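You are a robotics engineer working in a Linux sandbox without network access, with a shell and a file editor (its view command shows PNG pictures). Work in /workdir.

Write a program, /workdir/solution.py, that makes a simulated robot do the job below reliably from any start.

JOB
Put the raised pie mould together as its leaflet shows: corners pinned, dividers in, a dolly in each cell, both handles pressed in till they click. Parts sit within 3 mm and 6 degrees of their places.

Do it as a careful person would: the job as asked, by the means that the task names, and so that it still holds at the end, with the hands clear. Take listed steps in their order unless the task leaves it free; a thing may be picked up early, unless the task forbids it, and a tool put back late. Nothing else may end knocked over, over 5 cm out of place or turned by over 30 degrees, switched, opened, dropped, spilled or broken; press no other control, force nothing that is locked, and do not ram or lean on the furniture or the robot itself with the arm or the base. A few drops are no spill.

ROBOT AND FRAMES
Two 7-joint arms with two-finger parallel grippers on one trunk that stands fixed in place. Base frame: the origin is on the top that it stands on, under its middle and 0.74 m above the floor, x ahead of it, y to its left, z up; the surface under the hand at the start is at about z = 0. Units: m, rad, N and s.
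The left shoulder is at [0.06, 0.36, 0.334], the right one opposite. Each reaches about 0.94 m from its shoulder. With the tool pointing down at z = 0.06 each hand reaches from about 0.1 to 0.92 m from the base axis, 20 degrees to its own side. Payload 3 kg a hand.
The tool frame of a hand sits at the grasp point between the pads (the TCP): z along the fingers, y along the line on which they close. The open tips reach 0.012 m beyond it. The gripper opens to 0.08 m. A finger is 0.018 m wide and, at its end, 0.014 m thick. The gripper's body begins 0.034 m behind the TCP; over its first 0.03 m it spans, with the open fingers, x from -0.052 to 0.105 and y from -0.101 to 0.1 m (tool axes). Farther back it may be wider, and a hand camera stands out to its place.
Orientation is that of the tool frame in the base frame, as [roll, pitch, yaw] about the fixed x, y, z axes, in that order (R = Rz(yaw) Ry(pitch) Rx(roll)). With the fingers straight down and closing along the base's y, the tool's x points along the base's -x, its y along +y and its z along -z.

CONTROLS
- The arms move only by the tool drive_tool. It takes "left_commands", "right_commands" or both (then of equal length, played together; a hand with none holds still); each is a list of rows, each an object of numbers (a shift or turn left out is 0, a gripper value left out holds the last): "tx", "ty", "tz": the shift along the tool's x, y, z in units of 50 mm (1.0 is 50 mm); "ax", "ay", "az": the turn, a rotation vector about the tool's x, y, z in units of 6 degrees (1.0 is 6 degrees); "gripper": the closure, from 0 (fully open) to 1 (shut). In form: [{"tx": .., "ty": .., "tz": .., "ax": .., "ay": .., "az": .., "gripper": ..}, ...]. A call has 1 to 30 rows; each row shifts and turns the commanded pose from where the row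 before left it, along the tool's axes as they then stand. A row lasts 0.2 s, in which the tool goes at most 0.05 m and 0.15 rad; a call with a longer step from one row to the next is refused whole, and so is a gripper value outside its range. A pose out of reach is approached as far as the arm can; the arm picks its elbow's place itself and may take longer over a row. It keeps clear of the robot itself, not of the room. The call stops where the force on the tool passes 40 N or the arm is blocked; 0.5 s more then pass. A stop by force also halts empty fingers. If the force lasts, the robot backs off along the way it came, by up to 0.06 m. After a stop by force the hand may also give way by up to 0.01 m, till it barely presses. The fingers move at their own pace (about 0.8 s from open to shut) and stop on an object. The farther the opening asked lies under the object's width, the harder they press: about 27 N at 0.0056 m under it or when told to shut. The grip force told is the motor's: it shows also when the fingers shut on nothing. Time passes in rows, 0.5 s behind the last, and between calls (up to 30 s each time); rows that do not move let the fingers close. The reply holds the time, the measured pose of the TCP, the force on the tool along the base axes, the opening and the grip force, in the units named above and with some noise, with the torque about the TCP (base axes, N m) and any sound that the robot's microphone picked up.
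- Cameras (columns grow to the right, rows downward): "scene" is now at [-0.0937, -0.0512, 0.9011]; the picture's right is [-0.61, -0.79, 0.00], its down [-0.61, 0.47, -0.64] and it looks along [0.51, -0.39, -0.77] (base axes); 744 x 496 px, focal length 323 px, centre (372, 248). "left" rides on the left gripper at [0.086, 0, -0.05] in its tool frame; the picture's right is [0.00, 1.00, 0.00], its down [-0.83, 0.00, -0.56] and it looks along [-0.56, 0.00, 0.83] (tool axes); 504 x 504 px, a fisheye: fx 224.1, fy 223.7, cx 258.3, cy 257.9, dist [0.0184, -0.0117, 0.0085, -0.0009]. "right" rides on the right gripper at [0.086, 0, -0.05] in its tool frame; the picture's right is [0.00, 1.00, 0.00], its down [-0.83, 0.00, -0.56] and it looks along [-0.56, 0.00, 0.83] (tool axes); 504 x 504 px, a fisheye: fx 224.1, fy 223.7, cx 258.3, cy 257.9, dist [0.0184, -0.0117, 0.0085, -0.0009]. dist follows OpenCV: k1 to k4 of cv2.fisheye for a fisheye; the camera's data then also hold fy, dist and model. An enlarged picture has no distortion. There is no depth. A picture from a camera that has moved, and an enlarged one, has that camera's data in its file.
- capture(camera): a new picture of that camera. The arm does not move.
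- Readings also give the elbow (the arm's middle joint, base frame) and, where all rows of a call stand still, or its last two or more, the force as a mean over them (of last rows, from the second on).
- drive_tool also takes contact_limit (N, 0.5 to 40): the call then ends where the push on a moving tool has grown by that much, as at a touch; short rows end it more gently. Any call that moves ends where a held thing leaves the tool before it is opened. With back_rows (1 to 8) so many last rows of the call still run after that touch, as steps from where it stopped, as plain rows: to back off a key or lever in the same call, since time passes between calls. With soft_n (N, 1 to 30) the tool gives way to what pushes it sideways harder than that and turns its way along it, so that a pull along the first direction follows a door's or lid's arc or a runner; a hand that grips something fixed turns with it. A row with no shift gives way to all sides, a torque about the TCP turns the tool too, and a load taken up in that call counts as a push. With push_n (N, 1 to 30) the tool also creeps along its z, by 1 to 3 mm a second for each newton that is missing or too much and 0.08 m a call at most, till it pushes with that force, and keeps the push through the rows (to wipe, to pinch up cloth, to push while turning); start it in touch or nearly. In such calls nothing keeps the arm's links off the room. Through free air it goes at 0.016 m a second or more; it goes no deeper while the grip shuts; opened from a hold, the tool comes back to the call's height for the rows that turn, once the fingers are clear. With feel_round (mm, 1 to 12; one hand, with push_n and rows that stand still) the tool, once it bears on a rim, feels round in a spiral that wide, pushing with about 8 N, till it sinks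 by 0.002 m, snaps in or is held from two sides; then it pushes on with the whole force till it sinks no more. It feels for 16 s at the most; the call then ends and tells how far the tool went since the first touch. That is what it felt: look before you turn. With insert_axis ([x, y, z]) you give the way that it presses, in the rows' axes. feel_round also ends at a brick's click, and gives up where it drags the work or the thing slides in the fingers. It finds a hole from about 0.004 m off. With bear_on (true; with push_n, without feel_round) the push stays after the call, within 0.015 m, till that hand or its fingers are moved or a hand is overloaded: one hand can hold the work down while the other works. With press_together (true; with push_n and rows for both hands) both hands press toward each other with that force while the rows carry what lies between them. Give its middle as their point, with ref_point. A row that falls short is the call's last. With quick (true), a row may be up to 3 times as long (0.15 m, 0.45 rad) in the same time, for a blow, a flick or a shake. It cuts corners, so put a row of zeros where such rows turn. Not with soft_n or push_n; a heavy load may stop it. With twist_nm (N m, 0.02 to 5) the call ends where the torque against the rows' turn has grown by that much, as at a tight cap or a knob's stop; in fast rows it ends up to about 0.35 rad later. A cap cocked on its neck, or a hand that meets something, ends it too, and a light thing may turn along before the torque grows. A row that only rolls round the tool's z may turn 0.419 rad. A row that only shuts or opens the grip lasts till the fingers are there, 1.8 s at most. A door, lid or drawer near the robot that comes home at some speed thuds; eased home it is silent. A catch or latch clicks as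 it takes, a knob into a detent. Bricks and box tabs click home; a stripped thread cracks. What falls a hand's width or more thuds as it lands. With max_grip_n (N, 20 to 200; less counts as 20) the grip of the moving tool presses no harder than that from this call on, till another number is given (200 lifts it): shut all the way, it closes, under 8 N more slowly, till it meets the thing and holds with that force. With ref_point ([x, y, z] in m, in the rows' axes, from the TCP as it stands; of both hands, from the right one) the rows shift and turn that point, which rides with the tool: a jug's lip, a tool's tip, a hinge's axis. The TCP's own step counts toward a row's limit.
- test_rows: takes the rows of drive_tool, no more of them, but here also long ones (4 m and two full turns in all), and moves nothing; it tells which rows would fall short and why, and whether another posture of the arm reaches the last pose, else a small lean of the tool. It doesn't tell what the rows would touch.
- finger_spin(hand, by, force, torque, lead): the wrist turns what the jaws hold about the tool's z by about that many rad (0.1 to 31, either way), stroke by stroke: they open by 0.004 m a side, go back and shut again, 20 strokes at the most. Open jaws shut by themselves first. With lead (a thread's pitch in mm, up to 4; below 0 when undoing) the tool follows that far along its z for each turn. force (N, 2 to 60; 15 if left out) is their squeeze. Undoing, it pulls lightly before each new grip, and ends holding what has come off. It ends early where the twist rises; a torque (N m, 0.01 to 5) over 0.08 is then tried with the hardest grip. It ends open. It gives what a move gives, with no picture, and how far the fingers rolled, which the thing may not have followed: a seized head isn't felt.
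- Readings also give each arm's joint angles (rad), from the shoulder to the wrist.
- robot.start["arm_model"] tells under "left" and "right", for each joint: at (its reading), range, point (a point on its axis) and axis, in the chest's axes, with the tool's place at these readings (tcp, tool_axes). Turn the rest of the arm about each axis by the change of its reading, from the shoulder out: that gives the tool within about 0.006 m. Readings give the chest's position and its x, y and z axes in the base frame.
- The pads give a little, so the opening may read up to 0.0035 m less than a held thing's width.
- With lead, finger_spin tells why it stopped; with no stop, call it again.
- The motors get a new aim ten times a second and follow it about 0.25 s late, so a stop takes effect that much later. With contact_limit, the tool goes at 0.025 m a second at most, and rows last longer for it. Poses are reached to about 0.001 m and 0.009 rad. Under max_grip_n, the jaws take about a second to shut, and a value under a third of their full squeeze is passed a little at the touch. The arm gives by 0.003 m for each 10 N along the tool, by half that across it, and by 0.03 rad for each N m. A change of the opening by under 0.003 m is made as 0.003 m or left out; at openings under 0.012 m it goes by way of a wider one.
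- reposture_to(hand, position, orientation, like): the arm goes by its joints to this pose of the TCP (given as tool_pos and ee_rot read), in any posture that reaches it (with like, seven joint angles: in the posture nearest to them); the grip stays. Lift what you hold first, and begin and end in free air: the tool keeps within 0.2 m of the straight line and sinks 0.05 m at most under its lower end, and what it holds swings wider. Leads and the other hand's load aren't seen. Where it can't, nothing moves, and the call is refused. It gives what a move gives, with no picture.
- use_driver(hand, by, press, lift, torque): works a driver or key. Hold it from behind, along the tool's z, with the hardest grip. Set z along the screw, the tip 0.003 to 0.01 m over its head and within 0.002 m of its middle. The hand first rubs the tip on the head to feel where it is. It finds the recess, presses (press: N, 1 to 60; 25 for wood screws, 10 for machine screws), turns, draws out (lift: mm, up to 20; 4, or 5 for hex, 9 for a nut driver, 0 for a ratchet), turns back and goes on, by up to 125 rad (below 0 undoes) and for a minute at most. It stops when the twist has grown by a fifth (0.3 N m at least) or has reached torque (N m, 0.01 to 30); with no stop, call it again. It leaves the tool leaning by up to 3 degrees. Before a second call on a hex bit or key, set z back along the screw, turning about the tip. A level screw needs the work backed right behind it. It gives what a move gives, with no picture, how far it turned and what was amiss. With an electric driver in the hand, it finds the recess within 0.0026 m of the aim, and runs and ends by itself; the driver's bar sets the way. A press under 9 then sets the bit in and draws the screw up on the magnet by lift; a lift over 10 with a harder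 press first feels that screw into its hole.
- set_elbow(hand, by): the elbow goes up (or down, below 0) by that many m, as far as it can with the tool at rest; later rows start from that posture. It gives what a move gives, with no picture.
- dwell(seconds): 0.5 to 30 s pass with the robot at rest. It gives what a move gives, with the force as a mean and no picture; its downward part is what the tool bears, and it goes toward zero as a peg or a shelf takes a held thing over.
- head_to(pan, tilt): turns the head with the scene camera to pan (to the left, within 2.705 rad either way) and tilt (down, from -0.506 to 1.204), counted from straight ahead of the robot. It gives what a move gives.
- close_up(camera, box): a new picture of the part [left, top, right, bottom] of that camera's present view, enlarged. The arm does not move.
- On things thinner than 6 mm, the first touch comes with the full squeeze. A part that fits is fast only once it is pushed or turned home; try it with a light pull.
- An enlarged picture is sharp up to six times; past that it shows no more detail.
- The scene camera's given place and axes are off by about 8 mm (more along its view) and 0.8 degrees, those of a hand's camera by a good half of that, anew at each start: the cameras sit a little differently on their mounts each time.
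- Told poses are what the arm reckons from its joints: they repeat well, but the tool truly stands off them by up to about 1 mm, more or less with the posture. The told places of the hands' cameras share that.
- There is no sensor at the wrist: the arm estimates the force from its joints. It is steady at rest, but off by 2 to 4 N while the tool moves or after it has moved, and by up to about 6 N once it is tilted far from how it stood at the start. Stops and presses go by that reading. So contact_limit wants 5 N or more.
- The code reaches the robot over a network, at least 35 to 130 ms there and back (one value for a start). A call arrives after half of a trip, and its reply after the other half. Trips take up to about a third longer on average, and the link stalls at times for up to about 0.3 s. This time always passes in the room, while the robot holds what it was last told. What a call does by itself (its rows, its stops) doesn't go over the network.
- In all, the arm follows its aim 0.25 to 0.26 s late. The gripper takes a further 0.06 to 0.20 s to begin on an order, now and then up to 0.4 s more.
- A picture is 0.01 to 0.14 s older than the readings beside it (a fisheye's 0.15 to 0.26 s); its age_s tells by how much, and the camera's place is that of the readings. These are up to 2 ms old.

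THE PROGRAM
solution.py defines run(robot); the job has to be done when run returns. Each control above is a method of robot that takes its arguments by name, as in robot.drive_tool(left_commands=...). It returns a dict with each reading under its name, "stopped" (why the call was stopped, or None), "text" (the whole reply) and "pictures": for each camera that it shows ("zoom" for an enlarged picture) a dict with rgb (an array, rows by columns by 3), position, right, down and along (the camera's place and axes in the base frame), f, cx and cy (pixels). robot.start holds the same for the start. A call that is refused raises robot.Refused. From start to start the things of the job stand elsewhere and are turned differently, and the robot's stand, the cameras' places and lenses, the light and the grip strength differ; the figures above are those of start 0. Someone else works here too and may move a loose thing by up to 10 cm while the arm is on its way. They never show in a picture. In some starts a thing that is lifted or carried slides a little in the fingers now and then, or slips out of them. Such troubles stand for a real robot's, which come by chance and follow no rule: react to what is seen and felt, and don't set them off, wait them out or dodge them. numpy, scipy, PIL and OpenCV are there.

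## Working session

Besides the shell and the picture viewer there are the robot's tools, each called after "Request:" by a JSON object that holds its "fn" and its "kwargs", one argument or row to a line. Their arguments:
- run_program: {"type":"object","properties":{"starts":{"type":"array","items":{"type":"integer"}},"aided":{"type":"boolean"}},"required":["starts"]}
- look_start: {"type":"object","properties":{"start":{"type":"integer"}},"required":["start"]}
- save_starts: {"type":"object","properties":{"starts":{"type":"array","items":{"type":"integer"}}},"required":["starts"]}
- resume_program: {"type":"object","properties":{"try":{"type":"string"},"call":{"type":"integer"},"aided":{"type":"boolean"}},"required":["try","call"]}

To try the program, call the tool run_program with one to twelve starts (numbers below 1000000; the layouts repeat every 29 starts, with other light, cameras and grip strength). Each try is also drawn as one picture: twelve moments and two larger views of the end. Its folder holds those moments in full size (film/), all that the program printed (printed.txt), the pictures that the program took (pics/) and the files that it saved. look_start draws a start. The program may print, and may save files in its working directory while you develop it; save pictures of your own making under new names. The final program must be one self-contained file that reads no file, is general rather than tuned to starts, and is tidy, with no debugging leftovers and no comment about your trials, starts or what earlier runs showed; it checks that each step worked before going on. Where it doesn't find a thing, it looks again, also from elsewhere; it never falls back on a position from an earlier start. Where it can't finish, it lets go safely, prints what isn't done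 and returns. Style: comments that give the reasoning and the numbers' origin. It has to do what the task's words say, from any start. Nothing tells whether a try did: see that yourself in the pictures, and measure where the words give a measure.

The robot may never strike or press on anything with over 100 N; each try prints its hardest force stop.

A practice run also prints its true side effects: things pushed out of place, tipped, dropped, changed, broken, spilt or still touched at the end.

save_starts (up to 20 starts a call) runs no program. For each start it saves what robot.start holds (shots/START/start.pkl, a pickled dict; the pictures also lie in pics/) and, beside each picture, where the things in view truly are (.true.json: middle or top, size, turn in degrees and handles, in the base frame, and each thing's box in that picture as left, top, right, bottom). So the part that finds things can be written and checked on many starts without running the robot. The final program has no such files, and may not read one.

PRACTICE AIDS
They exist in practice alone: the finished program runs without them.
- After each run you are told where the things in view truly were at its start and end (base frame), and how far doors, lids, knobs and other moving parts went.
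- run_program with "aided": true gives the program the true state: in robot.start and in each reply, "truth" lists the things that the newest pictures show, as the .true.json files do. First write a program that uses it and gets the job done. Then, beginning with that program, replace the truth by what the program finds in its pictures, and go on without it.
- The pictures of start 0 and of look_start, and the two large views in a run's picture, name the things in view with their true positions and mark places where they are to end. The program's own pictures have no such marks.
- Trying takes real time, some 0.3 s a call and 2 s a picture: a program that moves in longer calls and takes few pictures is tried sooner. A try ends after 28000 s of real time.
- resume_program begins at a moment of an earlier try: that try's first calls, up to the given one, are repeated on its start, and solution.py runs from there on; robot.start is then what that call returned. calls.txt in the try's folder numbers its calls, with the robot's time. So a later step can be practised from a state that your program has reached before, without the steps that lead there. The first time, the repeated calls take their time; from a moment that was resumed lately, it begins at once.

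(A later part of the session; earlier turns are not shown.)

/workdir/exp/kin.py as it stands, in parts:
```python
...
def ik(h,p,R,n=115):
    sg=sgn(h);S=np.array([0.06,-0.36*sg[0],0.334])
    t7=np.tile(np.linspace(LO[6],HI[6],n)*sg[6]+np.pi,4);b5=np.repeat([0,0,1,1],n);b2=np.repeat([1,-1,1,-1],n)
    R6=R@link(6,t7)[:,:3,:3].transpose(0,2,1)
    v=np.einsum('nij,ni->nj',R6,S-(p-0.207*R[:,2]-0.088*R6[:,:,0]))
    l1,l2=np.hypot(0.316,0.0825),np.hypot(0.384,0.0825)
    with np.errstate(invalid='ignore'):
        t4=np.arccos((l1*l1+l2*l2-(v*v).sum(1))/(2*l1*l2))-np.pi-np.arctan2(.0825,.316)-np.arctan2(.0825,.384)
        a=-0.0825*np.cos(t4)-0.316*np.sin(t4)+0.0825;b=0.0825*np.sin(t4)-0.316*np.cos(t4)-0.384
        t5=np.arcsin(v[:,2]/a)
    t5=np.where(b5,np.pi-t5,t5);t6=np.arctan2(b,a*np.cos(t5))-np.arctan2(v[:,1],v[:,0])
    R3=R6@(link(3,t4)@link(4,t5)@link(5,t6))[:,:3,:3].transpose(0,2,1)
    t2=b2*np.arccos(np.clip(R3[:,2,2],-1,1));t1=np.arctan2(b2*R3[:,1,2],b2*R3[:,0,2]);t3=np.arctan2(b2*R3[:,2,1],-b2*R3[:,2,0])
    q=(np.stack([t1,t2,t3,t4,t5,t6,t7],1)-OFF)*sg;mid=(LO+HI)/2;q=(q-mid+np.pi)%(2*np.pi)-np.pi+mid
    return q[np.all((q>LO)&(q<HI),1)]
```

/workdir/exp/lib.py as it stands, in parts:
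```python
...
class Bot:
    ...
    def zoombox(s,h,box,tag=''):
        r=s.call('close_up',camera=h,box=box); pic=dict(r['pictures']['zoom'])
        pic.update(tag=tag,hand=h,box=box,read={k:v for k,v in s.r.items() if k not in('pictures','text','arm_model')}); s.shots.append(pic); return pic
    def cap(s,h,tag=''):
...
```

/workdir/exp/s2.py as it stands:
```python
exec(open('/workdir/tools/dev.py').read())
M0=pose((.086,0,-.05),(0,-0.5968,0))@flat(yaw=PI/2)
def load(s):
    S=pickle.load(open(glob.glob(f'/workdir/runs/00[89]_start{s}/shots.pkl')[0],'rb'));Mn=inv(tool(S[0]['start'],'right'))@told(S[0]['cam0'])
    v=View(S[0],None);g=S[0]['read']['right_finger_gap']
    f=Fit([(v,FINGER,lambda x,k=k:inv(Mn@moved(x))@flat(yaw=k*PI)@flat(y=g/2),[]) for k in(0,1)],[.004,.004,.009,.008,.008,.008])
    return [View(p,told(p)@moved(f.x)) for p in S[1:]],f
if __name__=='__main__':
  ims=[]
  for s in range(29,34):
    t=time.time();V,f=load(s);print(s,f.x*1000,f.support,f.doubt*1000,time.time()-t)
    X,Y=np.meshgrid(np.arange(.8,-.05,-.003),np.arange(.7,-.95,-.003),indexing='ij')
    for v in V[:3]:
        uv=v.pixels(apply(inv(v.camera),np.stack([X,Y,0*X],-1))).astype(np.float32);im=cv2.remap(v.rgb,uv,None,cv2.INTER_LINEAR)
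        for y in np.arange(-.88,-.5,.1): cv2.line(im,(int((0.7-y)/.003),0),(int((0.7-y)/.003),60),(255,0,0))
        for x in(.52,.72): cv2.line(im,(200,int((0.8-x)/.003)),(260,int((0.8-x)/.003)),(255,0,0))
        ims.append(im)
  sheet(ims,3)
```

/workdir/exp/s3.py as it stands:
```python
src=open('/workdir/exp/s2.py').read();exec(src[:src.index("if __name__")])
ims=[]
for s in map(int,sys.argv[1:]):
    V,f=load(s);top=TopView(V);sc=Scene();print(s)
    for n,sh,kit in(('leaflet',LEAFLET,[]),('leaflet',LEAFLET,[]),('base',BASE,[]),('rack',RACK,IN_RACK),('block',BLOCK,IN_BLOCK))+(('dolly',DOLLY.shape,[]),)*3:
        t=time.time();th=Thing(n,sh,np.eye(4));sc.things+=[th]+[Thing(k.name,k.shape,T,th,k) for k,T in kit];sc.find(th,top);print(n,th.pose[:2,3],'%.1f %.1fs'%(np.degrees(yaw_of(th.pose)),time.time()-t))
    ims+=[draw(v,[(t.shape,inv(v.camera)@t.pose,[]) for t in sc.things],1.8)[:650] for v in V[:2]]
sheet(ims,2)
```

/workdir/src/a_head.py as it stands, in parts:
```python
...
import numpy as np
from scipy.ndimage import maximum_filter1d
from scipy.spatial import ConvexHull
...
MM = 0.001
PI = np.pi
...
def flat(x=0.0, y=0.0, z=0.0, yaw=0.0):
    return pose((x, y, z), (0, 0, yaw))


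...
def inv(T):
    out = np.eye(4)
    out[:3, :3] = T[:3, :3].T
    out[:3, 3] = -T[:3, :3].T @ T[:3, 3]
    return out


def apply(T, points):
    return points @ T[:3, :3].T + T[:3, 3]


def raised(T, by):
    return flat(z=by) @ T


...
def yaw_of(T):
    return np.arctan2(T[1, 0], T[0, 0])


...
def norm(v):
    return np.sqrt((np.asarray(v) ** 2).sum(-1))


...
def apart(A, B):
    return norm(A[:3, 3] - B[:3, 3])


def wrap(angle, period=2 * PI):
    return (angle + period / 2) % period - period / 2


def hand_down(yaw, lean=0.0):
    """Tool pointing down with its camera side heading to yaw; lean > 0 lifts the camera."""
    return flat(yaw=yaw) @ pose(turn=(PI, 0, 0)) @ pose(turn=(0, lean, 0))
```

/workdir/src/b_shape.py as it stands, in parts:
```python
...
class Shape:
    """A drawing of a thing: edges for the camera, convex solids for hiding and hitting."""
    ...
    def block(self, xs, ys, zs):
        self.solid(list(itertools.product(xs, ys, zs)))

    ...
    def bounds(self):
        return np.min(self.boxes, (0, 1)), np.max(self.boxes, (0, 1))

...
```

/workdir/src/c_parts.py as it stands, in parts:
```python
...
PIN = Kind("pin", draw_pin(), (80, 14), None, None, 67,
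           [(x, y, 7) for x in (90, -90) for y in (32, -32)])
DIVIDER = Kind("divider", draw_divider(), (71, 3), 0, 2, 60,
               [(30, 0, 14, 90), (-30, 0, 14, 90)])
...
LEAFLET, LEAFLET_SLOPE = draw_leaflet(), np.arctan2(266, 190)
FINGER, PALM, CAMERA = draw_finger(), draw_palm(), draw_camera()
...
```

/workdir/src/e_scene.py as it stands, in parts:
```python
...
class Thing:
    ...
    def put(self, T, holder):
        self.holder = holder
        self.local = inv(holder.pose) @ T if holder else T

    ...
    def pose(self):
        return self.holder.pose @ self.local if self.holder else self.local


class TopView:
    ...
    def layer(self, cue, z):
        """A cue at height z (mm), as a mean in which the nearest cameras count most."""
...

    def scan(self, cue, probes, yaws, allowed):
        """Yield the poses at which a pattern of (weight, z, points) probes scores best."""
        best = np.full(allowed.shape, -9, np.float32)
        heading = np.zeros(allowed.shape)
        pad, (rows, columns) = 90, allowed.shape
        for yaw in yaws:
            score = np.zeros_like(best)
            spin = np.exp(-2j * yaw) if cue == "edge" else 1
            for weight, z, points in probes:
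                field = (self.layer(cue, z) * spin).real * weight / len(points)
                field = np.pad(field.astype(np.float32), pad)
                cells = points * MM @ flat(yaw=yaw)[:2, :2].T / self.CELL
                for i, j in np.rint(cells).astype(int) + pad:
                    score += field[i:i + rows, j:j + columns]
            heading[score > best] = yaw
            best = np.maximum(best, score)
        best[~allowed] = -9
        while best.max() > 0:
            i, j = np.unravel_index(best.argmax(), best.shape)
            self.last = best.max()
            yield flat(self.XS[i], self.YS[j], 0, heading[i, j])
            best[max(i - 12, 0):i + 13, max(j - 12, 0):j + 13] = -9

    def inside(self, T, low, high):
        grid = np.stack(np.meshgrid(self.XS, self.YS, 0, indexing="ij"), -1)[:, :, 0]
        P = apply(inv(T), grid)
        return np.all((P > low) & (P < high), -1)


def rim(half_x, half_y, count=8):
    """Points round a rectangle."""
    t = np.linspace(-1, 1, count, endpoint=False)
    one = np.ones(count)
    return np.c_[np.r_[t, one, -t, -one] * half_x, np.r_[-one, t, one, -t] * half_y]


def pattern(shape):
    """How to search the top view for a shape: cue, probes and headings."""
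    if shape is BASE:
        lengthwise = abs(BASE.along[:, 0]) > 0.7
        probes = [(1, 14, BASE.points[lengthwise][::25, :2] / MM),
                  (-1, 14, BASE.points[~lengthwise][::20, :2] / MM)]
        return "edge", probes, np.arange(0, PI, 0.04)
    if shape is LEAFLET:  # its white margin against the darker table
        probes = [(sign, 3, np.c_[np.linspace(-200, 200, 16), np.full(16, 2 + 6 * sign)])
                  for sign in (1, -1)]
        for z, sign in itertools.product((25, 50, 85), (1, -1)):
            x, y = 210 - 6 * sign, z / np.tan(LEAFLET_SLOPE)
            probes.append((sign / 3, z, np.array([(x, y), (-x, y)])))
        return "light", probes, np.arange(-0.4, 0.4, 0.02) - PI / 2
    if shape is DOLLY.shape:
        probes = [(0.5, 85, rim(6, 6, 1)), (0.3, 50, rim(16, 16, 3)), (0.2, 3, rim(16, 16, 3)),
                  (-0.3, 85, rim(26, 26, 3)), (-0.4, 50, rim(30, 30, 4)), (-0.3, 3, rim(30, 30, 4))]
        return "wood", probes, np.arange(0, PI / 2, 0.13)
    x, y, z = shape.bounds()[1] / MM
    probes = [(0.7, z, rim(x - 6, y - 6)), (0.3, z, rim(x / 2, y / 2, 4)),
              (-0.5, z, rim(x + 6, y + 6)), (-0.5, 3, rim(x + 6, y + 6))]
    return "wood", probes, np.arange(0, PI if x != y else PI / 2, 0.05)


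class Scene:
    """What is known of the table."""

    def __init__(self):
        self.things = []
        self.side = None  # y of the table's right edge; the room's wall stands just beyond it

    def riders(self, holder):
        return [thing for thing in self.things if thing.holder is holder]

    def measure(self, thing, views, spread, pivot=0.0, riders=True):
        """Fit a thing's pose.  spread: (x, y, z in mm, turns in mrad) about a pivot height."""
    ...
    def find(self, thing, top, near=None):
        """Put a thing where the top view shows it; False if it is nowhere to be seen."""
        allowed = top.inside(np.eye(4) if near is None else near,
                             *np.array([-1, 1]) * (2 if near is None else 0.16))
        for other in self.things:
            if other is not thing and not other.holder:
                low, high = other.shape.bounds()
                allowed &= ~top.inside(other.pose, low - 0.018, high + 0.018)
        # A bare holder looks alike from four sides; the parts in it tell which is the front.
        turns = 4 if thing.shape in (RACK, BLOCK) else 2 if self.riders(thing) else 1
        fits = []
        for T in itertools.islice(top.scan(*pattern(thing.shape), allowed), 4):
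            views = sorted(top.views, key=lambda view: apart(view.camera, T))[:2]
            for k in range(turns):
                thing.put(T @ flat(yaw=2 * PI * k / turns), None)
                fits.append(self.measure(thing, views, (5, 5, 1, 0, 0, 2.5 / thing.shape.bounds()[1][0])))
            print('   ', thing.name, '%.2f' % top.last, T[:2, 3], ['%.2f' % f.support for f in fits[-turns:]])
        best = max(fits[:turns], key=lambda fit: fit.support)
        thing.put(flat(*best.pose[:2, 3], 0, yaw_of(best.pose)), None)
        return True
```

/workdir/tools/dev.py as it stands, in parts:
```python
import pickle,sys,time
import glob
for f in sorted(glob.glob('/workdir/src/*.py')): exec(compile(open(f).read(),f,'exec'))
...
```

View /workdir/view/a.png

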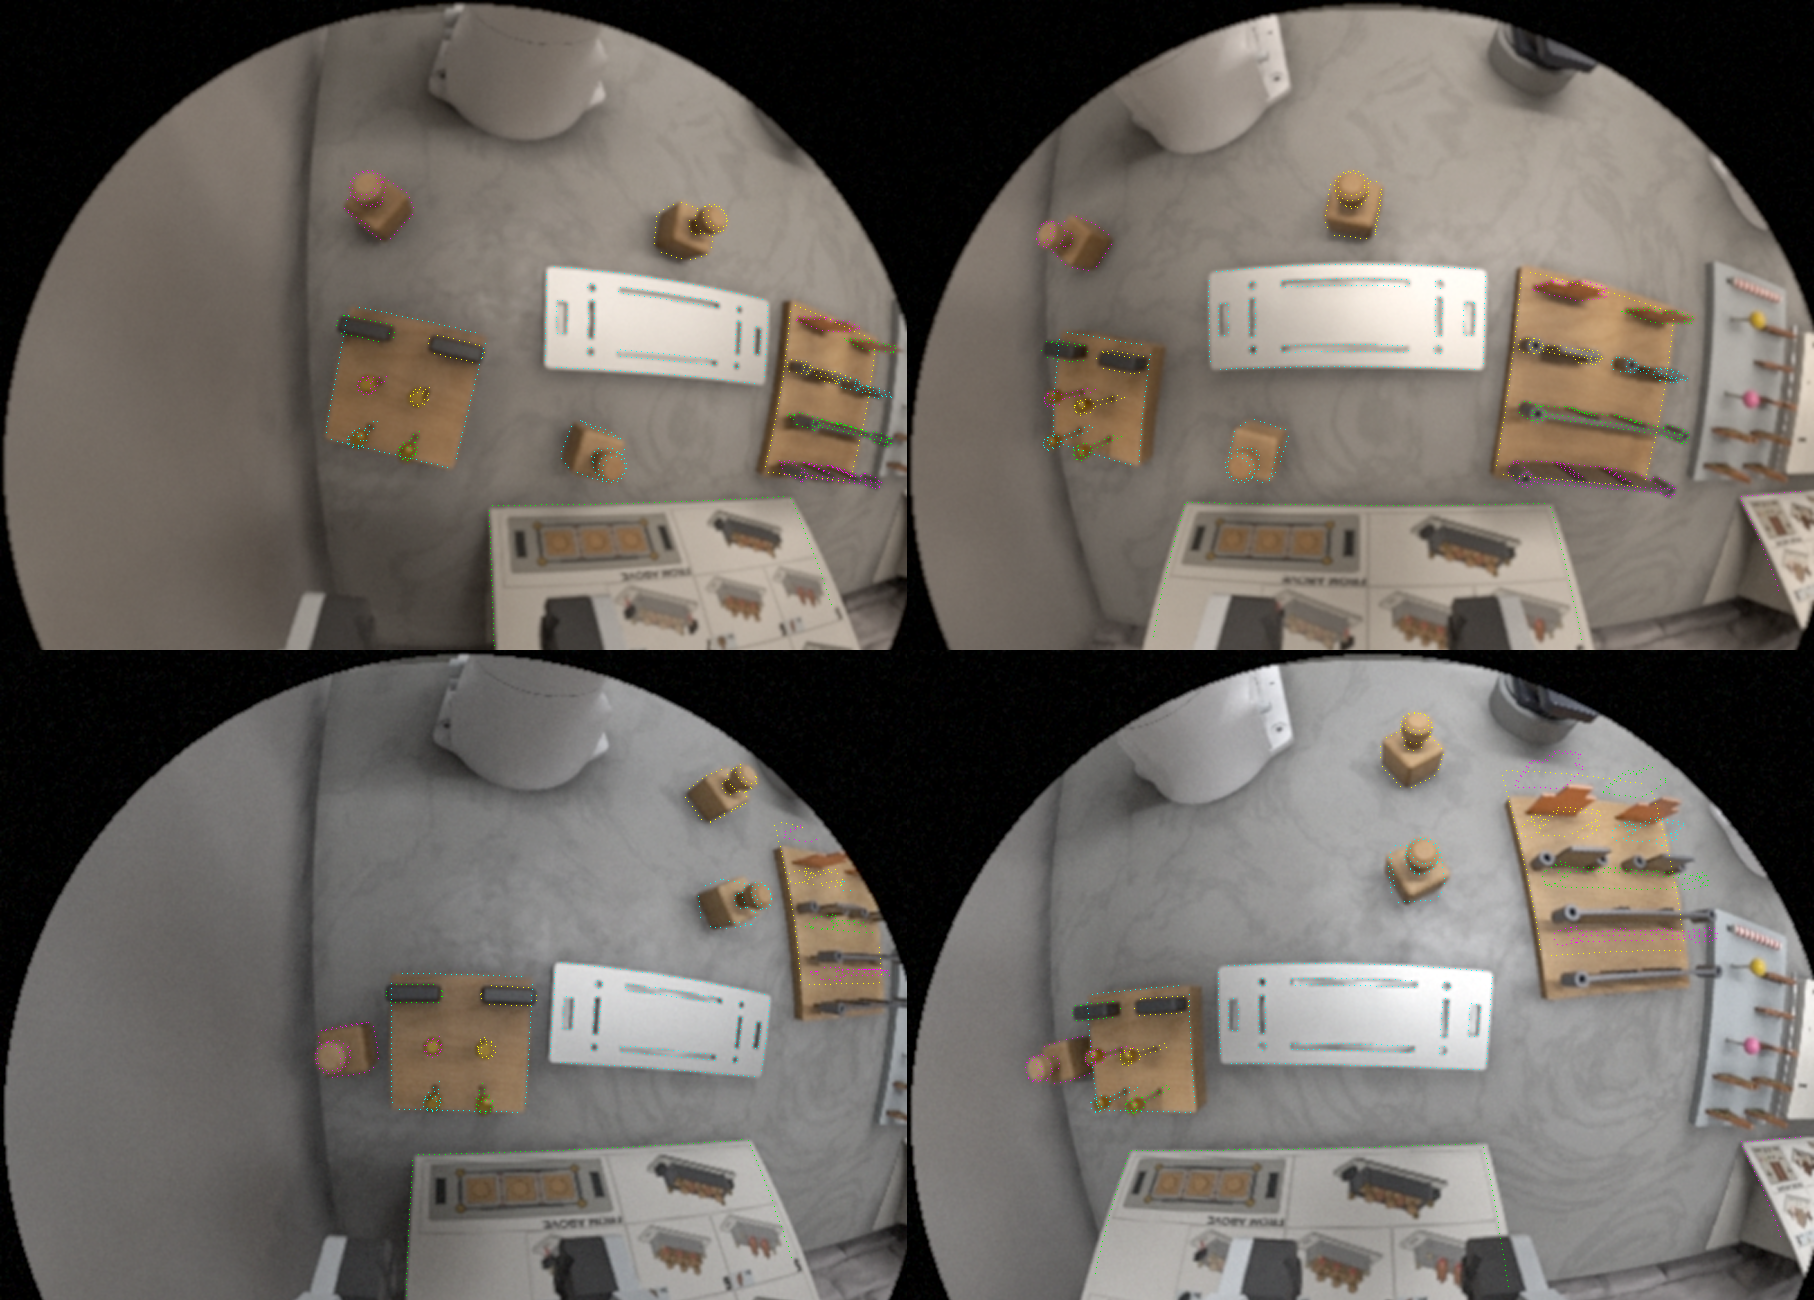

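```bash
cd /workdir && python3 - <<'E'
s=open('src/e_scene.py').read()
s=s.replace('''def pattern(shape):
    """How to search the top view for a shape: cue, probes and headings."""''','''def pattern(shape, riders):
    """How to search the top view for a shape: cue, probes and headings."""''')
s=s.replace('''    probes = [(0.7, z, rim(x - 6, y - 6)), (0.3, z, rim(x / 2, y / 2, 4)),
              (-0.5, z, rim(x + 6, y + 6)), (-0.5, 3, rim(x + 6, y + 6))]
    return "wood", probes, np.arange(0, PI if x != y else PI / 2, 0.05)
''','''    probes = [(1.0, z, rim(x - 6, y - 6, 7)), (0.4, z, rim(0.57 * x, 0.57 * y, 2)),
              (-0.7, z, rim(x + 6, y + 6, 5)), (-0.7, 3, rim(x + 6, y + 6, 5))]
    for part in riders:  # steel and plastic are grey; copper and brass look like wood
        half, _, height = part.shape.bounds()[1]
        spots = apply(part.local, np.outer((-0.4, 0, 0.4), (half, 0, 0)))[:, :2] / MM
        probes.append((0.03, 85, spots) if part.kind in (PIN, DIVIDER) else (-0.2, 50, spots))
    return "wood", probes, np.arange(0, 2 * PI, 0.06)
''')
a=s.index("        # A bare holder looks alike")
s=s[:a]+'''        before, best = thing.pose, (0, None)
        swing = 2.5 / thing.shape.bounds()[1][0]  # mrad that move its ends by 2.5 mm
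        tries = top.scan(*pattern(thing.shape, self.riders(thing)), allowed)
        log = []
        for score, T in itertools.islice(tries, 4):
            views = sorted(top.views, key=lambda view: apart(view.camera, T))[:2]
            thing.put(T, None)
            fit = self.measure(thing, views, (4, 4, 1, 0, 0, swing))
            log.append('%.2f+%.2f' % (score, fit.support))
            if score + fit.support > best[0]:
                best = score + fit.support, flat(*fit.pose[:2, 3], 0, yaw_of(fit.pose))
        note('find', thing.name, log)
        found = best[0] > 1.2
        thing.put(best[1] if found else before, None)
        return found

'''
s=s.replace('''            self.last = best.max()
            yield flat(self.XS[i], self.YS[j], 0, heading[i, j])
            best[max(i - 12, 0):i + 13, max(j - 12, 0):j + 13] = -9''','''            yield best[i, j], flat(self.XS[i], self.YS[j], 0, heading[i, j])
            best[max(i - 5, 0):i + 6, max(j - 5, 0):j + 6] = -9''')
s=s.replace('''            self.layers[cue, z] = cv2.GaussianBlur((total / weights).real, (0, 0), 0.7) + 1j * \\
                cv2.GaussianBlur((total / weights).imag, (0, 0), 0.7)''','''            self.layers[cue, z] = gaussian_filter(total / weights, 0.7)''')
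open('src/e_scene.py','w').write(s)
s=open('src/a_head.py').read()
s=s.replace("import maximum_filter1d","import gaussian_filter, maximum_filter1d")
open('src/a_head.py','w').write(s)
E
sed -i 's/^import glob$/import glob\nnote=print/' tools/dev.py
python3 exp/s3.py 29 30 31 33 | grep -A1 -E "find (rack|block)" | grep -v "^--"
cat > src/f_arm.py <<'E'

# ------------------------------------------------------------------- arm's geometry
# The right arm of robot.start["arm_model"], as Denavit-Hartenberg rows (a, d, sin alpha).

FOOT = flat(0.06, -0.36, 0.001)
ROWS = ((0, 0.333, 0), (0, 0, -1), (0, 0.316, 1), (0.0825, 0, 1),
        (-0.0825, 0.384, -1), (0, 0, 1), (0.088, 0, 1))
TOOL = flat(z=0.207)
SIGN, ZERO = np.array([1, 1, 1, -1, 1, -1, 1]), np.array([0, 0, 0, 0, 0, PI, PI])
LOW = np.array([-2.862, -1.727, -2.862, 0.105, -2.862, -0.575, -3.647])
HIGH = np.array([2.862, 1.727, 2.862, 3.036, 2.862, 3.124, 2.076])

# Its outline as chains of balls: (joint frame, radius, from, to, how many), in mm.
LIMBS = ((0, 75, (-80, 35, 30), (-80, -35, 30), 2), (0, 76, (0, 0, 20), (0, 0, 100), 3),
         (1, 60, (0, 0, -180), (0, 0, -150), 2), (1, 60, (0, 0, -120), (0, -80, 0), 5),
         (2, 60, (0, 0, -40), (0, 0, 40), 3), (2, 60, (0, 0, 80), (0, -120, 0), 5),
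         (2, 60, (0, -170, 0), (0, -170, 0), 1), (3, 60, (0, 0, -90), (82, 55, 0), 4),
         (4, 60, (0, 0, 0), (0, 0, 0), 1), (4, 60, (0, 0, 55), (-82, 80, 0), 4),
         (5, 58, (0, 0, -260), (0, 35, -180), 3), (5, 42, (0, 75, -140), (0, 90, -50), 4),
         (5, 55, (0, 75, 0), (0, 10, 0), 3), (6, 52, (44, 0, 0), (44, 0, 0), 1),
         (7, 50, (0, 0, -20), (0, 0, 85), 4))
BALL_FRAME = np.concatenate([[frame] * n for frame, _, _, _, n in LIMBS])
BALL_RADIUS = np.concatenate([[radius] * n for _, radius, _, _, n in LIMBS]) * MM
BALL_MIDDLE = np.concatenate([np.linspace(a, b, n) for _, _, a, b, n in LIMBS]) * MM


def link(i, angle):
    a, d, sin_alpha = ROWS[i]
    c, s = np.cos(angle), np.sin(angle)
    T = np.tile(flat(z=d), np.shape(angle) + (1, 1))
    T[..., 0, 0], T[..., 0, 1], T[..., 1, 0], T[..., 1, 1] = c, -s, s, c
    return pose((a, 0, 0), (sin_alpha * PI / 2, 0, 0)) @ T


def chain(q):
    """Frames of the foot, the seven joints and the tool, for one posture or many."""
    angle = np.asarray(q) * SIGN + ZERO
    frames = [np.tile(FOOT, angle.shape[:-1] + (1, 1))]
    for i in range(7):
        frames.append(frames[-1] @ link(i, angle[..., i]))
    return np.stack(frames + [frames[-1] @ TOOL], -3)


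def postures(T, count=100):
    """Postures that put the tool at T: closed form for each of many angles of joint 7."""
    t7 = np.tile(np.linspace(LOW[6], HIGH[6], count) + PI, 4)
    wrist_over, shoulder = np.repeat([0, 0, 1, 1], count), np.repeat([1, -1, 1, -1], count)
    R6 = T[:3, :3] @ link(6, t7)[:, :3, :3].swapaxes(1, 2)
    wrist = (T @ inv(TOOL))[:3, 3] - ROWS[6][0] * R6[:, :, 0]
    v = np.einsum("nij,ni->nj", R6, raised(FOOT, ROWS[0][1])[:3, 3] - wrist)
    upper, crank, fore = ROWS[2][1], ROWS[3][0], ROWS[4][1]
    l1, l2 = np.hypot(upper, crank), np.hypot(fore, crank)
    with np.errstate(invalid="ignore"):  # out of reach gives NaN, which fails the range test
        t4 = np.arccos((l1 ** 2 + l2 ** 2 - norm(v) ** 2) / (2 * l1 * l2))
        t4 -= PI + np.arctan2(crank, upper) + np.arctan2(crank, fore)
        a = crank - crank * np.cos(t4) - upper * np.sin(t4)
        b = crank * np.sin(t4) - upper * np.cos(t4) - fore
        t5 = np.arcsin(v[:, 2] / a)
        t5 = np.where(wrist_over, PI - t5, t5)
        t6 = np.arctan2(b, a * np.cos(t5)) - np.arctan2(v[:, 1], v[:, 0])
        R3 = R6 @ (link(3, t4) @ link(4, t5) @ link(5, t6))[:, :3, :3].swapaxes(1, 2)
        t2 = shoulder * np.arccos(np.clip(R3[:, 2, 2], -1, 1))
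        t1 = np.arctan2(shoulder * R3[:, 1, 2], shoulder * R3[:, 0, 2])
        t3 = np.arctan2(shoulder * R3[:, 2, 1], -shoulder * R3[:, 2, 0])
        q = (np.stack([t1, t2, t3, t4, t5, t6, t7], 1) - ZERO) * SIGN
        q = wrap(q - (LOW + HIGH) / 2) + (LOW + HIGH) / 2
        return q[joint_room(q) > 0.04]


def joint_room(q):
    return np.minimum(q - LOW, HIGH - q).min(-1)


def follow(q, T):
    """Postures after a short straight move to T, by the least joint motion as drive_tool does."""
    for _ in range(2):
        F = chain(q)
        axes, tool = F[:, 1:8, :3, 2], F[:, 8]
        J = np.concatenate([np.cross(axes, tool[:, None, :3, 3] - F[:, 1:8, :3, 3]), axes], 2)
        turn = np.cross(tool[:, :3, :3], T[None, :3, :3], axis=1).sum(2) / 2
        miss = np.concatenate([T[:3, 3] - tool[:, :3, 3], turn], 1)[..., None]
        q = q + (J @ np.linalg.solve(J.swapaxes(1, 2) @ J + 1e-6 * np.eye(6), miss))[..., 0]
    return q


# ------------------------------------------------------------------------ free room

class Boxes:
    """Boxes with their middles, axes and half sizes."""

    def __init__(self, middle, axes, half):
        self.middle, self.axes, self.half = middle, axes, half

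    @staticmethod
    def of(items):
        rows = [(apply(T, (low + high) / 2), T[:3, :3], (high - low) / 2)
                for shape, T in items for low, high in shape.boxes]
        return Boxes(*map(np.array, zip(*rows)))

    def to_points(self, points):
        """Distance from each point to the nearest box."""
        local = points @ np.hstack(self.axes) - (self.middle[:, None] @ self.axes).ravel()
        beyond = np.maximum(abs(local) - self.half.ravel(), 0) ** 2
        return np.sqrt((beyond[..., 0::3] + beyond[..., 1::3] + beyond[..., 2::3]).min(-1))

    def to_boxes(self, other, poses, enough=0.04):
        """For each pose of the other boxes, a lower bound on their distance from these."""
        middle = other.middle @ poses[:, :3, :3].swapaxes(1, 2) + poses[:, None, :3, 3]
        local = middle @ np.hstack(self.axes) - (self.middle[:, None] @ self.axes).ravel()
        local = local.reshape(*middle.shape[:2], -1, 3)
        rough = norm(np.maximum(abs(local) - self.half, 0)) - norm(other.half)[:, None]
        n, i, j = np.nonzero(rough < enough)
        R = self.axes[j].swapaxes(1, 2) @ poses[n, :3, :3] @ other.axes[i]
        d, mine, theirs = local[n, i, j], self.half[j], other.half[i]
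        gap_a = abs(d) - mine - (abs(R) @ theirs[..., None])[..., 0]
        gap_b = abs(d[:, None] @ R)[:, 0] - theirs - (mine[:, None] @ abs(R))[:, 0]
        out = np.full(len(poses), enough)
        np.minimum.at(out, n, np.maximum(norm(np.maximum(gap_a, 0)), norm(np.maximum(gap_b, 0))))
        return out


def hand_shapes(gap):
    return [(FINGER, flat(yaw=k * PI) @ flat(y=gap / 2)) for k in (0, 1)] + [(PALM, np.eye(4))]


class Room:
    """How much free room the arm has among the things, with an opening and perhaps a load."""

    def __init__(self, scene, gap, without=None, load=None):
        fixed = Shape()
        fixed.block((-2000, 2000), (-2000, scene.side / MM - 12), (0, 2000))  # side wall
        fixed.block((scene.back / MM, 2000), (-2000, 2000), (0, 2000))        # back wall
        fixed.block((-80, 45), (-45, 45), (0, 1000))                          # camera mast
        fixed.block((-200, 600), (420, 2000), (150, 1000))                    # resting left arm
        fixed.block((-200, 170), (230, 450), (0, 1000))
        items = [(t.shape, t.pose) for t in scene.things if t is not without]
        large = [(fixed, np.eye(4))] + [item for item in items if item[0] is LEAFLET]
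        small = [(TABLE, np.eye(4))] + [item for item in items if item[0] is not LEAFLET]
        self.large, self.small = Boxes.of(large), Boxes.of(small)
        self.hand = Boxes.of(hand_shapes(gap) + [(CAMERA, np.eye(4))] + ([load] if load else []))

    def for_hand(self, tools):
        """Room round the hand; less is counted near the large things, which are known roughly."""
        return np.minimum(self.large.to_boxes(self.hand, tools, 0.044) - 0.004,
                          self.small.to_boxes(self.hand, tools))

    def for_arm(self, F):
        """Room between the arm (F: its frames) and the things, itself and its hand."""
        at = F[:, BALL_FRAME]
        balls = (at[..., :3, :3] @ BALL_MIDDLE[..., None])[..., 0] + at[..., :3, 3]
        moving, trunk, wrist = BALL_FRAME > 0, BALL_FRAME <= 2, np.arange(len(BALL_FRAME))[-12:]
        room = (self.large.to_points(balls[:, moving]) - BALL_RADIUS[moving]).min(1)
        low = (balls[..., 2] - BALL_RADIUS < 0.15) & ~trunk
        near = self.small.to_points(balls[low]) - BALL_RADIUS[np.nonzero(low)[1]]
        np.minimum.at(room, np.nonzero(low)[0], near)
        between = norm(balls[:, wrist, None] - balls[:, None, trunk]) - BALL_RADIUS[trunk]
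        itself = (between.min(2) - BALL_RADIUS[wrist]).min(1)
        others = np.arange(len(BALL_FRAME))[:-9]
        local = (balls[:, others] - F[:, 8, None, :3, 3]) @ F[:, 8, :3, :3]
        to_hand = (self.hand.to_points(local) - BALL_RADIUS[others]).min(1)
        return np.min([room, itself, to_hand], 0)

E
cat >> src/c_parts.py <<'E'
TABLE = Shape()
TABLE.block((-2000, 2000), (-2000, 2000), (-100, 0))

E
cat > exp/p0.py <<'E'
exec(open('/workdir/tools/dev.py').read())
sc=Scene();sc.side=-2.+.1;sc.back=1.9;r=Room(sc,.04)
print(r.for_arm(chain([[1.292,-0.305,-0.822,2.92,2.649,-0.483,0.937],[0,-.77,-.4,2.875,-.36,1,0],[0,-.3,0,2.4,0,1.4,0]])))
T=flat(.3,-.2,.07)@hand_down(PI,.3);t=time.time();Q=postures(T);print(len(Q),time.time()-t,abs(chain(Q)[:,8]-T).max());t=time.time();Q2=follow(Q,raised(T,.03));print(time.time()-t,abs(chain(Q2)[:,8]-raised(T,.03)).max());t=time.time();r.for_arm(chain(Q));print(time.time()-t)
E
python3 exp/p0.py; grep -n -i -E "q \[|STOP|stop" runs/006_start5/printed.txt | cut -c1-260 | head -30
```

```text
find rack ['0.45+0.61', '0.37+0.62', '0.37+0.48', '0.36+0.57']
rack [0. 0.] 0.0 1.6s
find block ['0.84+0.84', '0.73+0.70', '0.61+0.80', '0.59+0.53']
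block [ 0.403 -0.746] -126.4 1.5s
find rack ['0.34+0.37', '0.27+0.35', '0.27+0.38', '0.26+0.60']
rack [0. 0.] 0.0 1.8s
find block ['1.00+0.84', '0.79+0.58', '0.69+0.62', '0.65+0.50']
block [ 0.412 -0.538] -96.6 1.6s
find rack ['0.60+0.82', '0.39+0.48', '0.35+0.38', '0.31+0.71']
rack [ 0.352 -0.137] -85.4 2.0s
find block ['1.01+0.87', '0.81+0.63', '0.78+0.70', '0.70+0.53']
block [ 0.383 -0.662] -97.2 1.8s
find rack ['0.34+0.53', '0.31+0.40', '0.29+0.59', '0.29+0.39']
rack [0. 0.] 0.0 2.1s
find block ['1.06+0.87', '0.82+0.56', '0.79+0.62', '0.65+0.49']
block [ 0.4   -0.426] -91.6 1.7s
[0.005 0.112 0.114]
63 0.003472566604614258 2.886579864025407e-15
0.0008807182312011719 0.9128697545494817
0.0051805973052978516
1:rep None 2.4 t 2.4 [0.3491, 0.45, 0.3499] [3.14, 0.002, 3.141] F [0.7, 0.6, -0.7] T [-0.09, 0.13, 0.0] gap 0.0799 0.1 q [-0.052, -0.84, -0.216, 2.735, -0.171, 1.236, -0.141]
2:     [('stopped', None), ('time', 2.4)]
3:rep None 2.0 t 4.4 [0.4096, -0.2053, 0.1592] [-3.14, 0.0, -3.141] F [-1.2, -1.1, 0.0] T [0.1, -0.16, -0.02] gap 0.0799 0.0 q [0.393, -0.155, 0.026, 2.779, 0.005, 0.52, 0.415]
4:     [('stopped', None), ('time', 4.4)]
5:rep None 2.5 t 6.9 [0.41, -0.2053, 0.1597] [3.14, 0.0, -3.14] F [-1.0, 0.4, -0.1] T [0.01, -0.07, 0.05] gap 0.0799 0.0 q [-0.543, -0.279, 1.042, 2.759, 0.457, 0.572, 0.089]
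6:     [('stopped', None), ('time', 6.9)]
7:rep None 4.6 t 11.5 [0.4094, -0.205, 0.1596] [-3.14, 0.0, 0.0] F [0.0, -0.7, 0.7] T [0.04, -0.03, 0.12] gap 0.0799 0.0 q [0.38, -0.157, 0.04, 2.779, 0.016, 0.52, -2.737]
8:     [('stopped', None), ('time', 11.5)]
9:rep None 0.9 t 12.4 [0.4197, -0.2053, 0.1598] [-3.139, 0.002, 0.0] F [-0.9, -0.9, 1.2] T [0.02, 0.01, 0.06] gap 0.0799 0.1 q [0.375, -0.133, 0.033, 2.749, 0.012, 0.524, -2.744]
10:     [('stopped', None), ('time', 12.4)]
11:rep None 5.0 t 17.4 [0.4097, -0.2049, 0.1596] [-3.138, -0.002, 3.14] F [0.1, -1.2, 0.2] T [0.2, 0.06, 0.05] gap 0.0799 0.1 q [0.358, -0.157, 0.063, 2.777, 0.014, 0.525, 0.41]
12:     [('stopped', None), ('time', 17.4)]
13: t 20.5 [0.4101, -0.2049, 0.0164] [3.138, 0.002, 3.142] F [0.2, -0.6, -0.1] T [0.09, 0.02, 0.12] gap 0.0 23.1 q [0.38, 0.358, 0.017, 2.721, -0.073, 0.059, 0.471]
14: t 23.0 [0.3718, -0.2041, 0.0165] [3.138, 0.005, -3.141] F [4.1, -0.7, 1.4] T [0.11, 0.06, -0.11] gap 0.0 23.1 q [0.443, 0.325, 0.002, 2.822, -0.065, -0.01, 0.511]
16:STOP stopped in row 2 (right hand): the force on the tool passed its limit at 55 N (the readings are from after the stop); the commanded pose is now the measured one
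17: t 28.3 [0.3211, -0.2045, 0.0265] [3.136, 0.007, 3.141] F [0.2, 0.0, 0.2] T [-0.04, -0.02, 0.05] gap 0.0 0.0 q [0.532, 0.243, -0.012, 2.962, -0.056, -0.07, 0.576]
18: t 31.9 [0.4004, -0.2045, 0.0259] [-3.14, -0.005, -2.537] F [-0.7, -0.2, -0.6] T [0.05, -0.1, 0.1] gap 0.0 0.0 q [0.271, 0.314, 0.084, 2.744, -0.314, 0.094, 0.061]
21:rep None 3.4 t 37.3 [0.3319, -0.4399, 0.1997] [3.14, 0.0, -1.695] F [0.4, -0.7, -0.5] T [0.14, 0.02, 0.06] gap 0.0 0.1 q [0.082, -0.691, -0.482, 3.032, -0.428, 0.791, -1.438]
22:     [('stopped', None), ('time', 37.3), ('stops so far', '1, the hardest at 55 N')]
23:at t 40.9 [0.3327, -0.4398, 0.0775] [3.141, 0.0, -1.695] F [0.4, -1.7, 0.8] T [0.12, 0.04, -0.02] gap 0.04 0.0 q [0.798, -0.119, -1.299, 3.03, -0.677, 0.183, -1.278]
24:shut t 42.4 [0.3327, -0.4399, 0.0774] [3.141, 0.0, -1.695] F [0.4, -1.7, 0.8] T [0.11, 0.03, -0.01] gap 0.0 23.8 q [0.798, -0.119, -1.299, 3.03, -0.675, 0.183, -1.279]
25:STOP stopped in row 4 (right hand): the arm was blocked; the commanded pose is now the measured one
26:up t 44.9 [0.3323, -0.4401, 0.164] [-3.138, -0.002, -1.695] F [0.0, -0.8, -0.4] T [0.09, -0.11, 0.04] gap 0.0 23.6 q [0.398, -0.688, -0.925, 3.025, -0.827, 0.761, -1.182]
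27:rep stopped (right hand): the arm was blocked (forearm on something outside); the commanded pose is now the measured one 1.1 t 46.0 [0.3334, -0.4402, 0.1655] [-3.138, -0.002, -1.704] F [0.3, 0.3, -0.6] T [-0.13, -0.07, 0.01] gap 0.0 24.2 q [0.398, -0.689, -
28:     [('stopped', 'stopped (right hand): the arm was blocked (forearm on something outside); the commanded pose is now the measured one'), ('time', 46.0), ('the right forearm leant on something, up to 42 N', ''), ('hardest press of base, trunk or arm so far
29: t 49.8 [0.3597, 0.07, 0.19] [-3.14, 0.703, 1.571] F [-0.6, 0.2, -0.2] T [-0.07, 0.01, -0.16] gap 0.0799 0.1 q [1.016, -0.195, -0.305, 2.763, 1.424, 0.464, -2.159]
30:STOP stopped in row 2 (right hand): the arm was blocked (forearm on something outside); the commanded pose is now the measured one
31:rep None 1.5 t 57.1 [0.3321, -0.4399, 0.1997] [3.14, 0.005, -1.693] F [0.4, -1.1, 0.4] T [0.0, 0.09, -0.09] gap 0.0 23.3 q [0.093, -0.695, -0.497, 3.032, -0.436, 0.794, -1.435]
32:     [('stopped', None), ('time', 57.1), ('the right forearm leant on something, up to 16 N', ''), ('hardest press of base, trunk or arm so far', '55 N'), ('stops so far', '4, the hardest at 55 N')]
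33:back t 59.8 [0.3321, -0.4405, 0.0767] [-3.14, -0.002, -1.693] F [0.0, -0.6, 0.0] T [0.08, 0.14, 0.11] gap 0.0 22.9 q [0.778, -0.105, -1.272, 3.035, -0.653, 0.169, -1.295]
```

```bash
cd /workdir && python3 - <<'E'
s=open('src/f_arm.py').read()
s=s.replace("axes, tool = F[:, 1:8, :3, 2], F[:, 8]","axes, tool = F[:, 1:8, :3, 2] * SIGN[:, None], F[:, 8]")
open('src/f_arm.py','w').write(s)
s=open('src/e_scene.py').read()
a=s.index('def pattern');b=s.index('class Scene')
s=s[:a]+'''def level_edges(items, z, weights):
    """Probes for the edges at height z (mm) that run along x and along y."""
    points = np.vstack([apply(T, shape.points) for shape, T in items]) / MM
    along = np.vstack([shape.along @ T[:3, :3].T for shape, T in items])
    found = [points[(abs(points[:, 2] - z) < 1) & (abs(along[:, k]) > 0.9), :2] for k in (0, 1)]
    return [("edge", sign * weight, z, spots[::len(spots) // 40 + 1])
            for sign, weight, spots in zip((1, -1), weights, found) if weight and len(spots)]


def pattern(shape, riders):
    """How to search the top view for a shape: its probes and the headings to try."""
    if shape is LEAFLET:  # its white margin against the darker table; it faces the robot
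        probes = [("light", sign, 3, np.c_[np.linspace(-200, 200, 16), np.full(16, 2 + 6 * sign)])
                  for sign in (1, -1)]
        for z, sign in itertools.product((25, 50, 85), (1, -1)):
            x, y = 210 - 6 * sign, z / np.tan(LEAFLET_SLOPE)
            probes.append(("light", sign / 3, z, np.array([(x, y), (-x, y)])))
        return probes, np.arange(-0.4, 0.4, 0.02) - PI / 2
    if shape is DOLLY.shape:  # wood within its knob and body, none round them
        rings = ((0.5, 85, 6), (0.3, 50, 16), (0.2, 3, 16), (-0.3, 85, 26), (-0.4, 50, 30),
                 (-0.3, 3, 30))
        return [("wood", w, z, rim(r, r, 3)) for w, z, r in rings], np.arange(0, PI / 2, 0.13)
    x, y, z = np.rint(shape.bounds()[1] / MM)
    items = [(shape, np.eye(4))] + [(part.shape, part.local) for part in riders]
    wall_tops = level_edges(items, z + 60, (0.5, 0))
    if shape is BASE:
        return level_edges(items[:1], z, (0.7, 0.7)) + wall_tops, np.arange(0, 2 * PI, 0.04)
    probes = [("wood", 0.6, z, rim(x - 6, y - 6, 5)), ("wood", 0.4, z, rim(0.57 * x, 0.57 * y, 2)),
              ("wood", -0.5, z, rim(x + 6, y + 6, 4)), ("wood", -0.5, 3, rim(x + 6, y + 6, 4))]
    for part in riders:  # black handles and brass heads tell the block's front from its back
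        if part.kind in (HANDLE, PIN):
            weight, height = (-0.2, 50) if part.kind is HANDLE else (0.03, 85)
            probes.append(("wood", weight, height, part.local[None, :2, 3] / MM))
    return probes + level_edges(items[:1], z, (0.15, 0.15)) + wall_tops, np.arange(0, 2 * PI, 0.05)


'''+s[b:]
s=s.replace('''    def scan(self, cue, probes, yaws, allowed):
        """Yield the poses at which a pattern of (weight, z, points) probes scores best."""''','''    def scan(self, probes, yaws, allowed):
        """Yield score and pose where a pattern of (cue, weight, z, points) probes fits best."""''')
s=s.replace('''            spin = np.exp(-2j * yaw) if cue == "edge" else 1
            for weight, z, points in probes:
''','''            for cue, weight, z, points in probes:
                spin = np.exp(-2j * yaw) if cue == "edge" else 1
''')
s=s.replace('''def rim(half_x, half_y, count=8):''','''def rim(half_x, half_y, count):''')
s=s.replace('''    def inside(self''','''    def table_edge(self, axis, low, high):
        """Where a long straight edge crosses the given axis, between low and high."""
        field = self.layer("edge", 0).real
        if axis == 0:
            places, score = self.XS, -field[:, (self.YS > -0.6) & (self.YS < 0.4)].mean(1)
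        else:
            places, score = self.YS, field[(self.XS > 0.08) & (self.XS < 0.6)].mean(0)
        score[(places < low) | (places > high)] = -1
        note('edge', axis, places[score.argmax()].round(3), score.max().round(2), np.where(abs(places - places[score.argmax()]) > .04, score, 0).max().round(2))
        return places[score.argmax()]

    def inside(self''')
open('src/e_scene.py','w').write(s)
s=open('exp/s3.py').read()
s=s.replace("    ims+=","    top.table_edge(1,-1,-.5);top.table_edge(0,.6,.8)\n    ims+=")
open('exp/s3.py','w').write(s)
E
python3 exp/p0.py;python3 exp/s3.py 29 30 31 32 33 | grep -E "rack|block|base|edge" | paste - -
```

```text
[0.005 0.112 0.114]
63 0.0006976127624511719 2.886579864025407e-15
0.0008113384246826172 0.06089868168609186
0.002375364303588867
find base ['0.90+0.89', '0.57+0.69', '0.54+0.67', '0.50+0.64']	base [ 0.376 -0.49 ] 91.6 1.0s
find rack ['0.94+0.85', '0.73+0.85', '0.64+0.59', '0.64+0.69']	rack [ 0.313 -0.225] -84.4 2.7s
find block ['0.77+0.84', '0.63+0.69', '0.53+0.81', '0.49+0.51']	block [ 0.403 -0.746] -126.4 2.5s
edge 1 -0.88 0.65 0.12	edge 0 0.635 0.25 0.17
find base ['0.88+0.89', '0.51+0.64', '0.50+0.66', '0.48+0.62']	base [ 0.354 -0.304] 124.1 0.8s
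find rack ['0.93+0.84', '0.67+0.72', '0.63+0.63', '0.62+0.68']	rack [ 0.277 -0.036] -83.8 2.8s
find block ['0.92+0.86', '0.76+0.57', '0.65+0.68', '0.64+0.50']	block [ 0.412 -0.538] -96.7 2.3s
edge 1 -0.676 0.65 0.11	edge 0 0.725 0.18 0.15
find base ['0.87+0.92', '0.53+0.70', '0.51+0.69', '0.50+0.54']	base [ 0.15  -0.626] 14.2 0.9s
find rack ['1.11+0.83', '0.80+0.74', '0.72+0.65', '0.72+0.70']	rack [ 0.351 -0.137] -85.3 2.9s
find block ['0.98+0.88', '0.77+0.63', '0.71+0.70', '0.67+0.52']	block [ 0.382 -0.663] -97.0 2.5s
edge 1 -0.778 0.68 0.11	edge 0 0.749 0.19 0.11
find base ['0.98+0.92', '0.63+0.70', '0.56+0.64', '0.52+0.64']	base [ 0.326 -0.203] -90.6 0.9s
find rack ['1.15+0.79', '0.80+0.67', '0.74+0.62', '0.70+0.57']	rack [0.388 0.059] -95.1 2.3s
find block ['0.93+0.82', '0.75+0.51', '0.65+0.54', '0.58+0.57']	block [ 0.393 -0.476] -104.2 2.3s
edge 1 -0.577 0.65 0.11	edge 0 0.611 0.14 0.13
find base ['1.00+0.92', '0.59+0.68', '0.59+0.65', '0.52+0.57']	base [ 0.374 -0.199] -91.9 0.8s
find rack ['0.94+0.81', '0.76+0.47', '0.63+0.58', '0.62+0.77']	rack [0.228 0.075] -79.7 2.3s
find block ['0.99+0.87', '0.80+0.56', '0.73+0.62', '0.65+0.49']	block [ 0.4   -0.426] -91.6 2.2s
edge 1 -0.577 0.68 0.1	edge 0 0.638 0.15 0.13
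```

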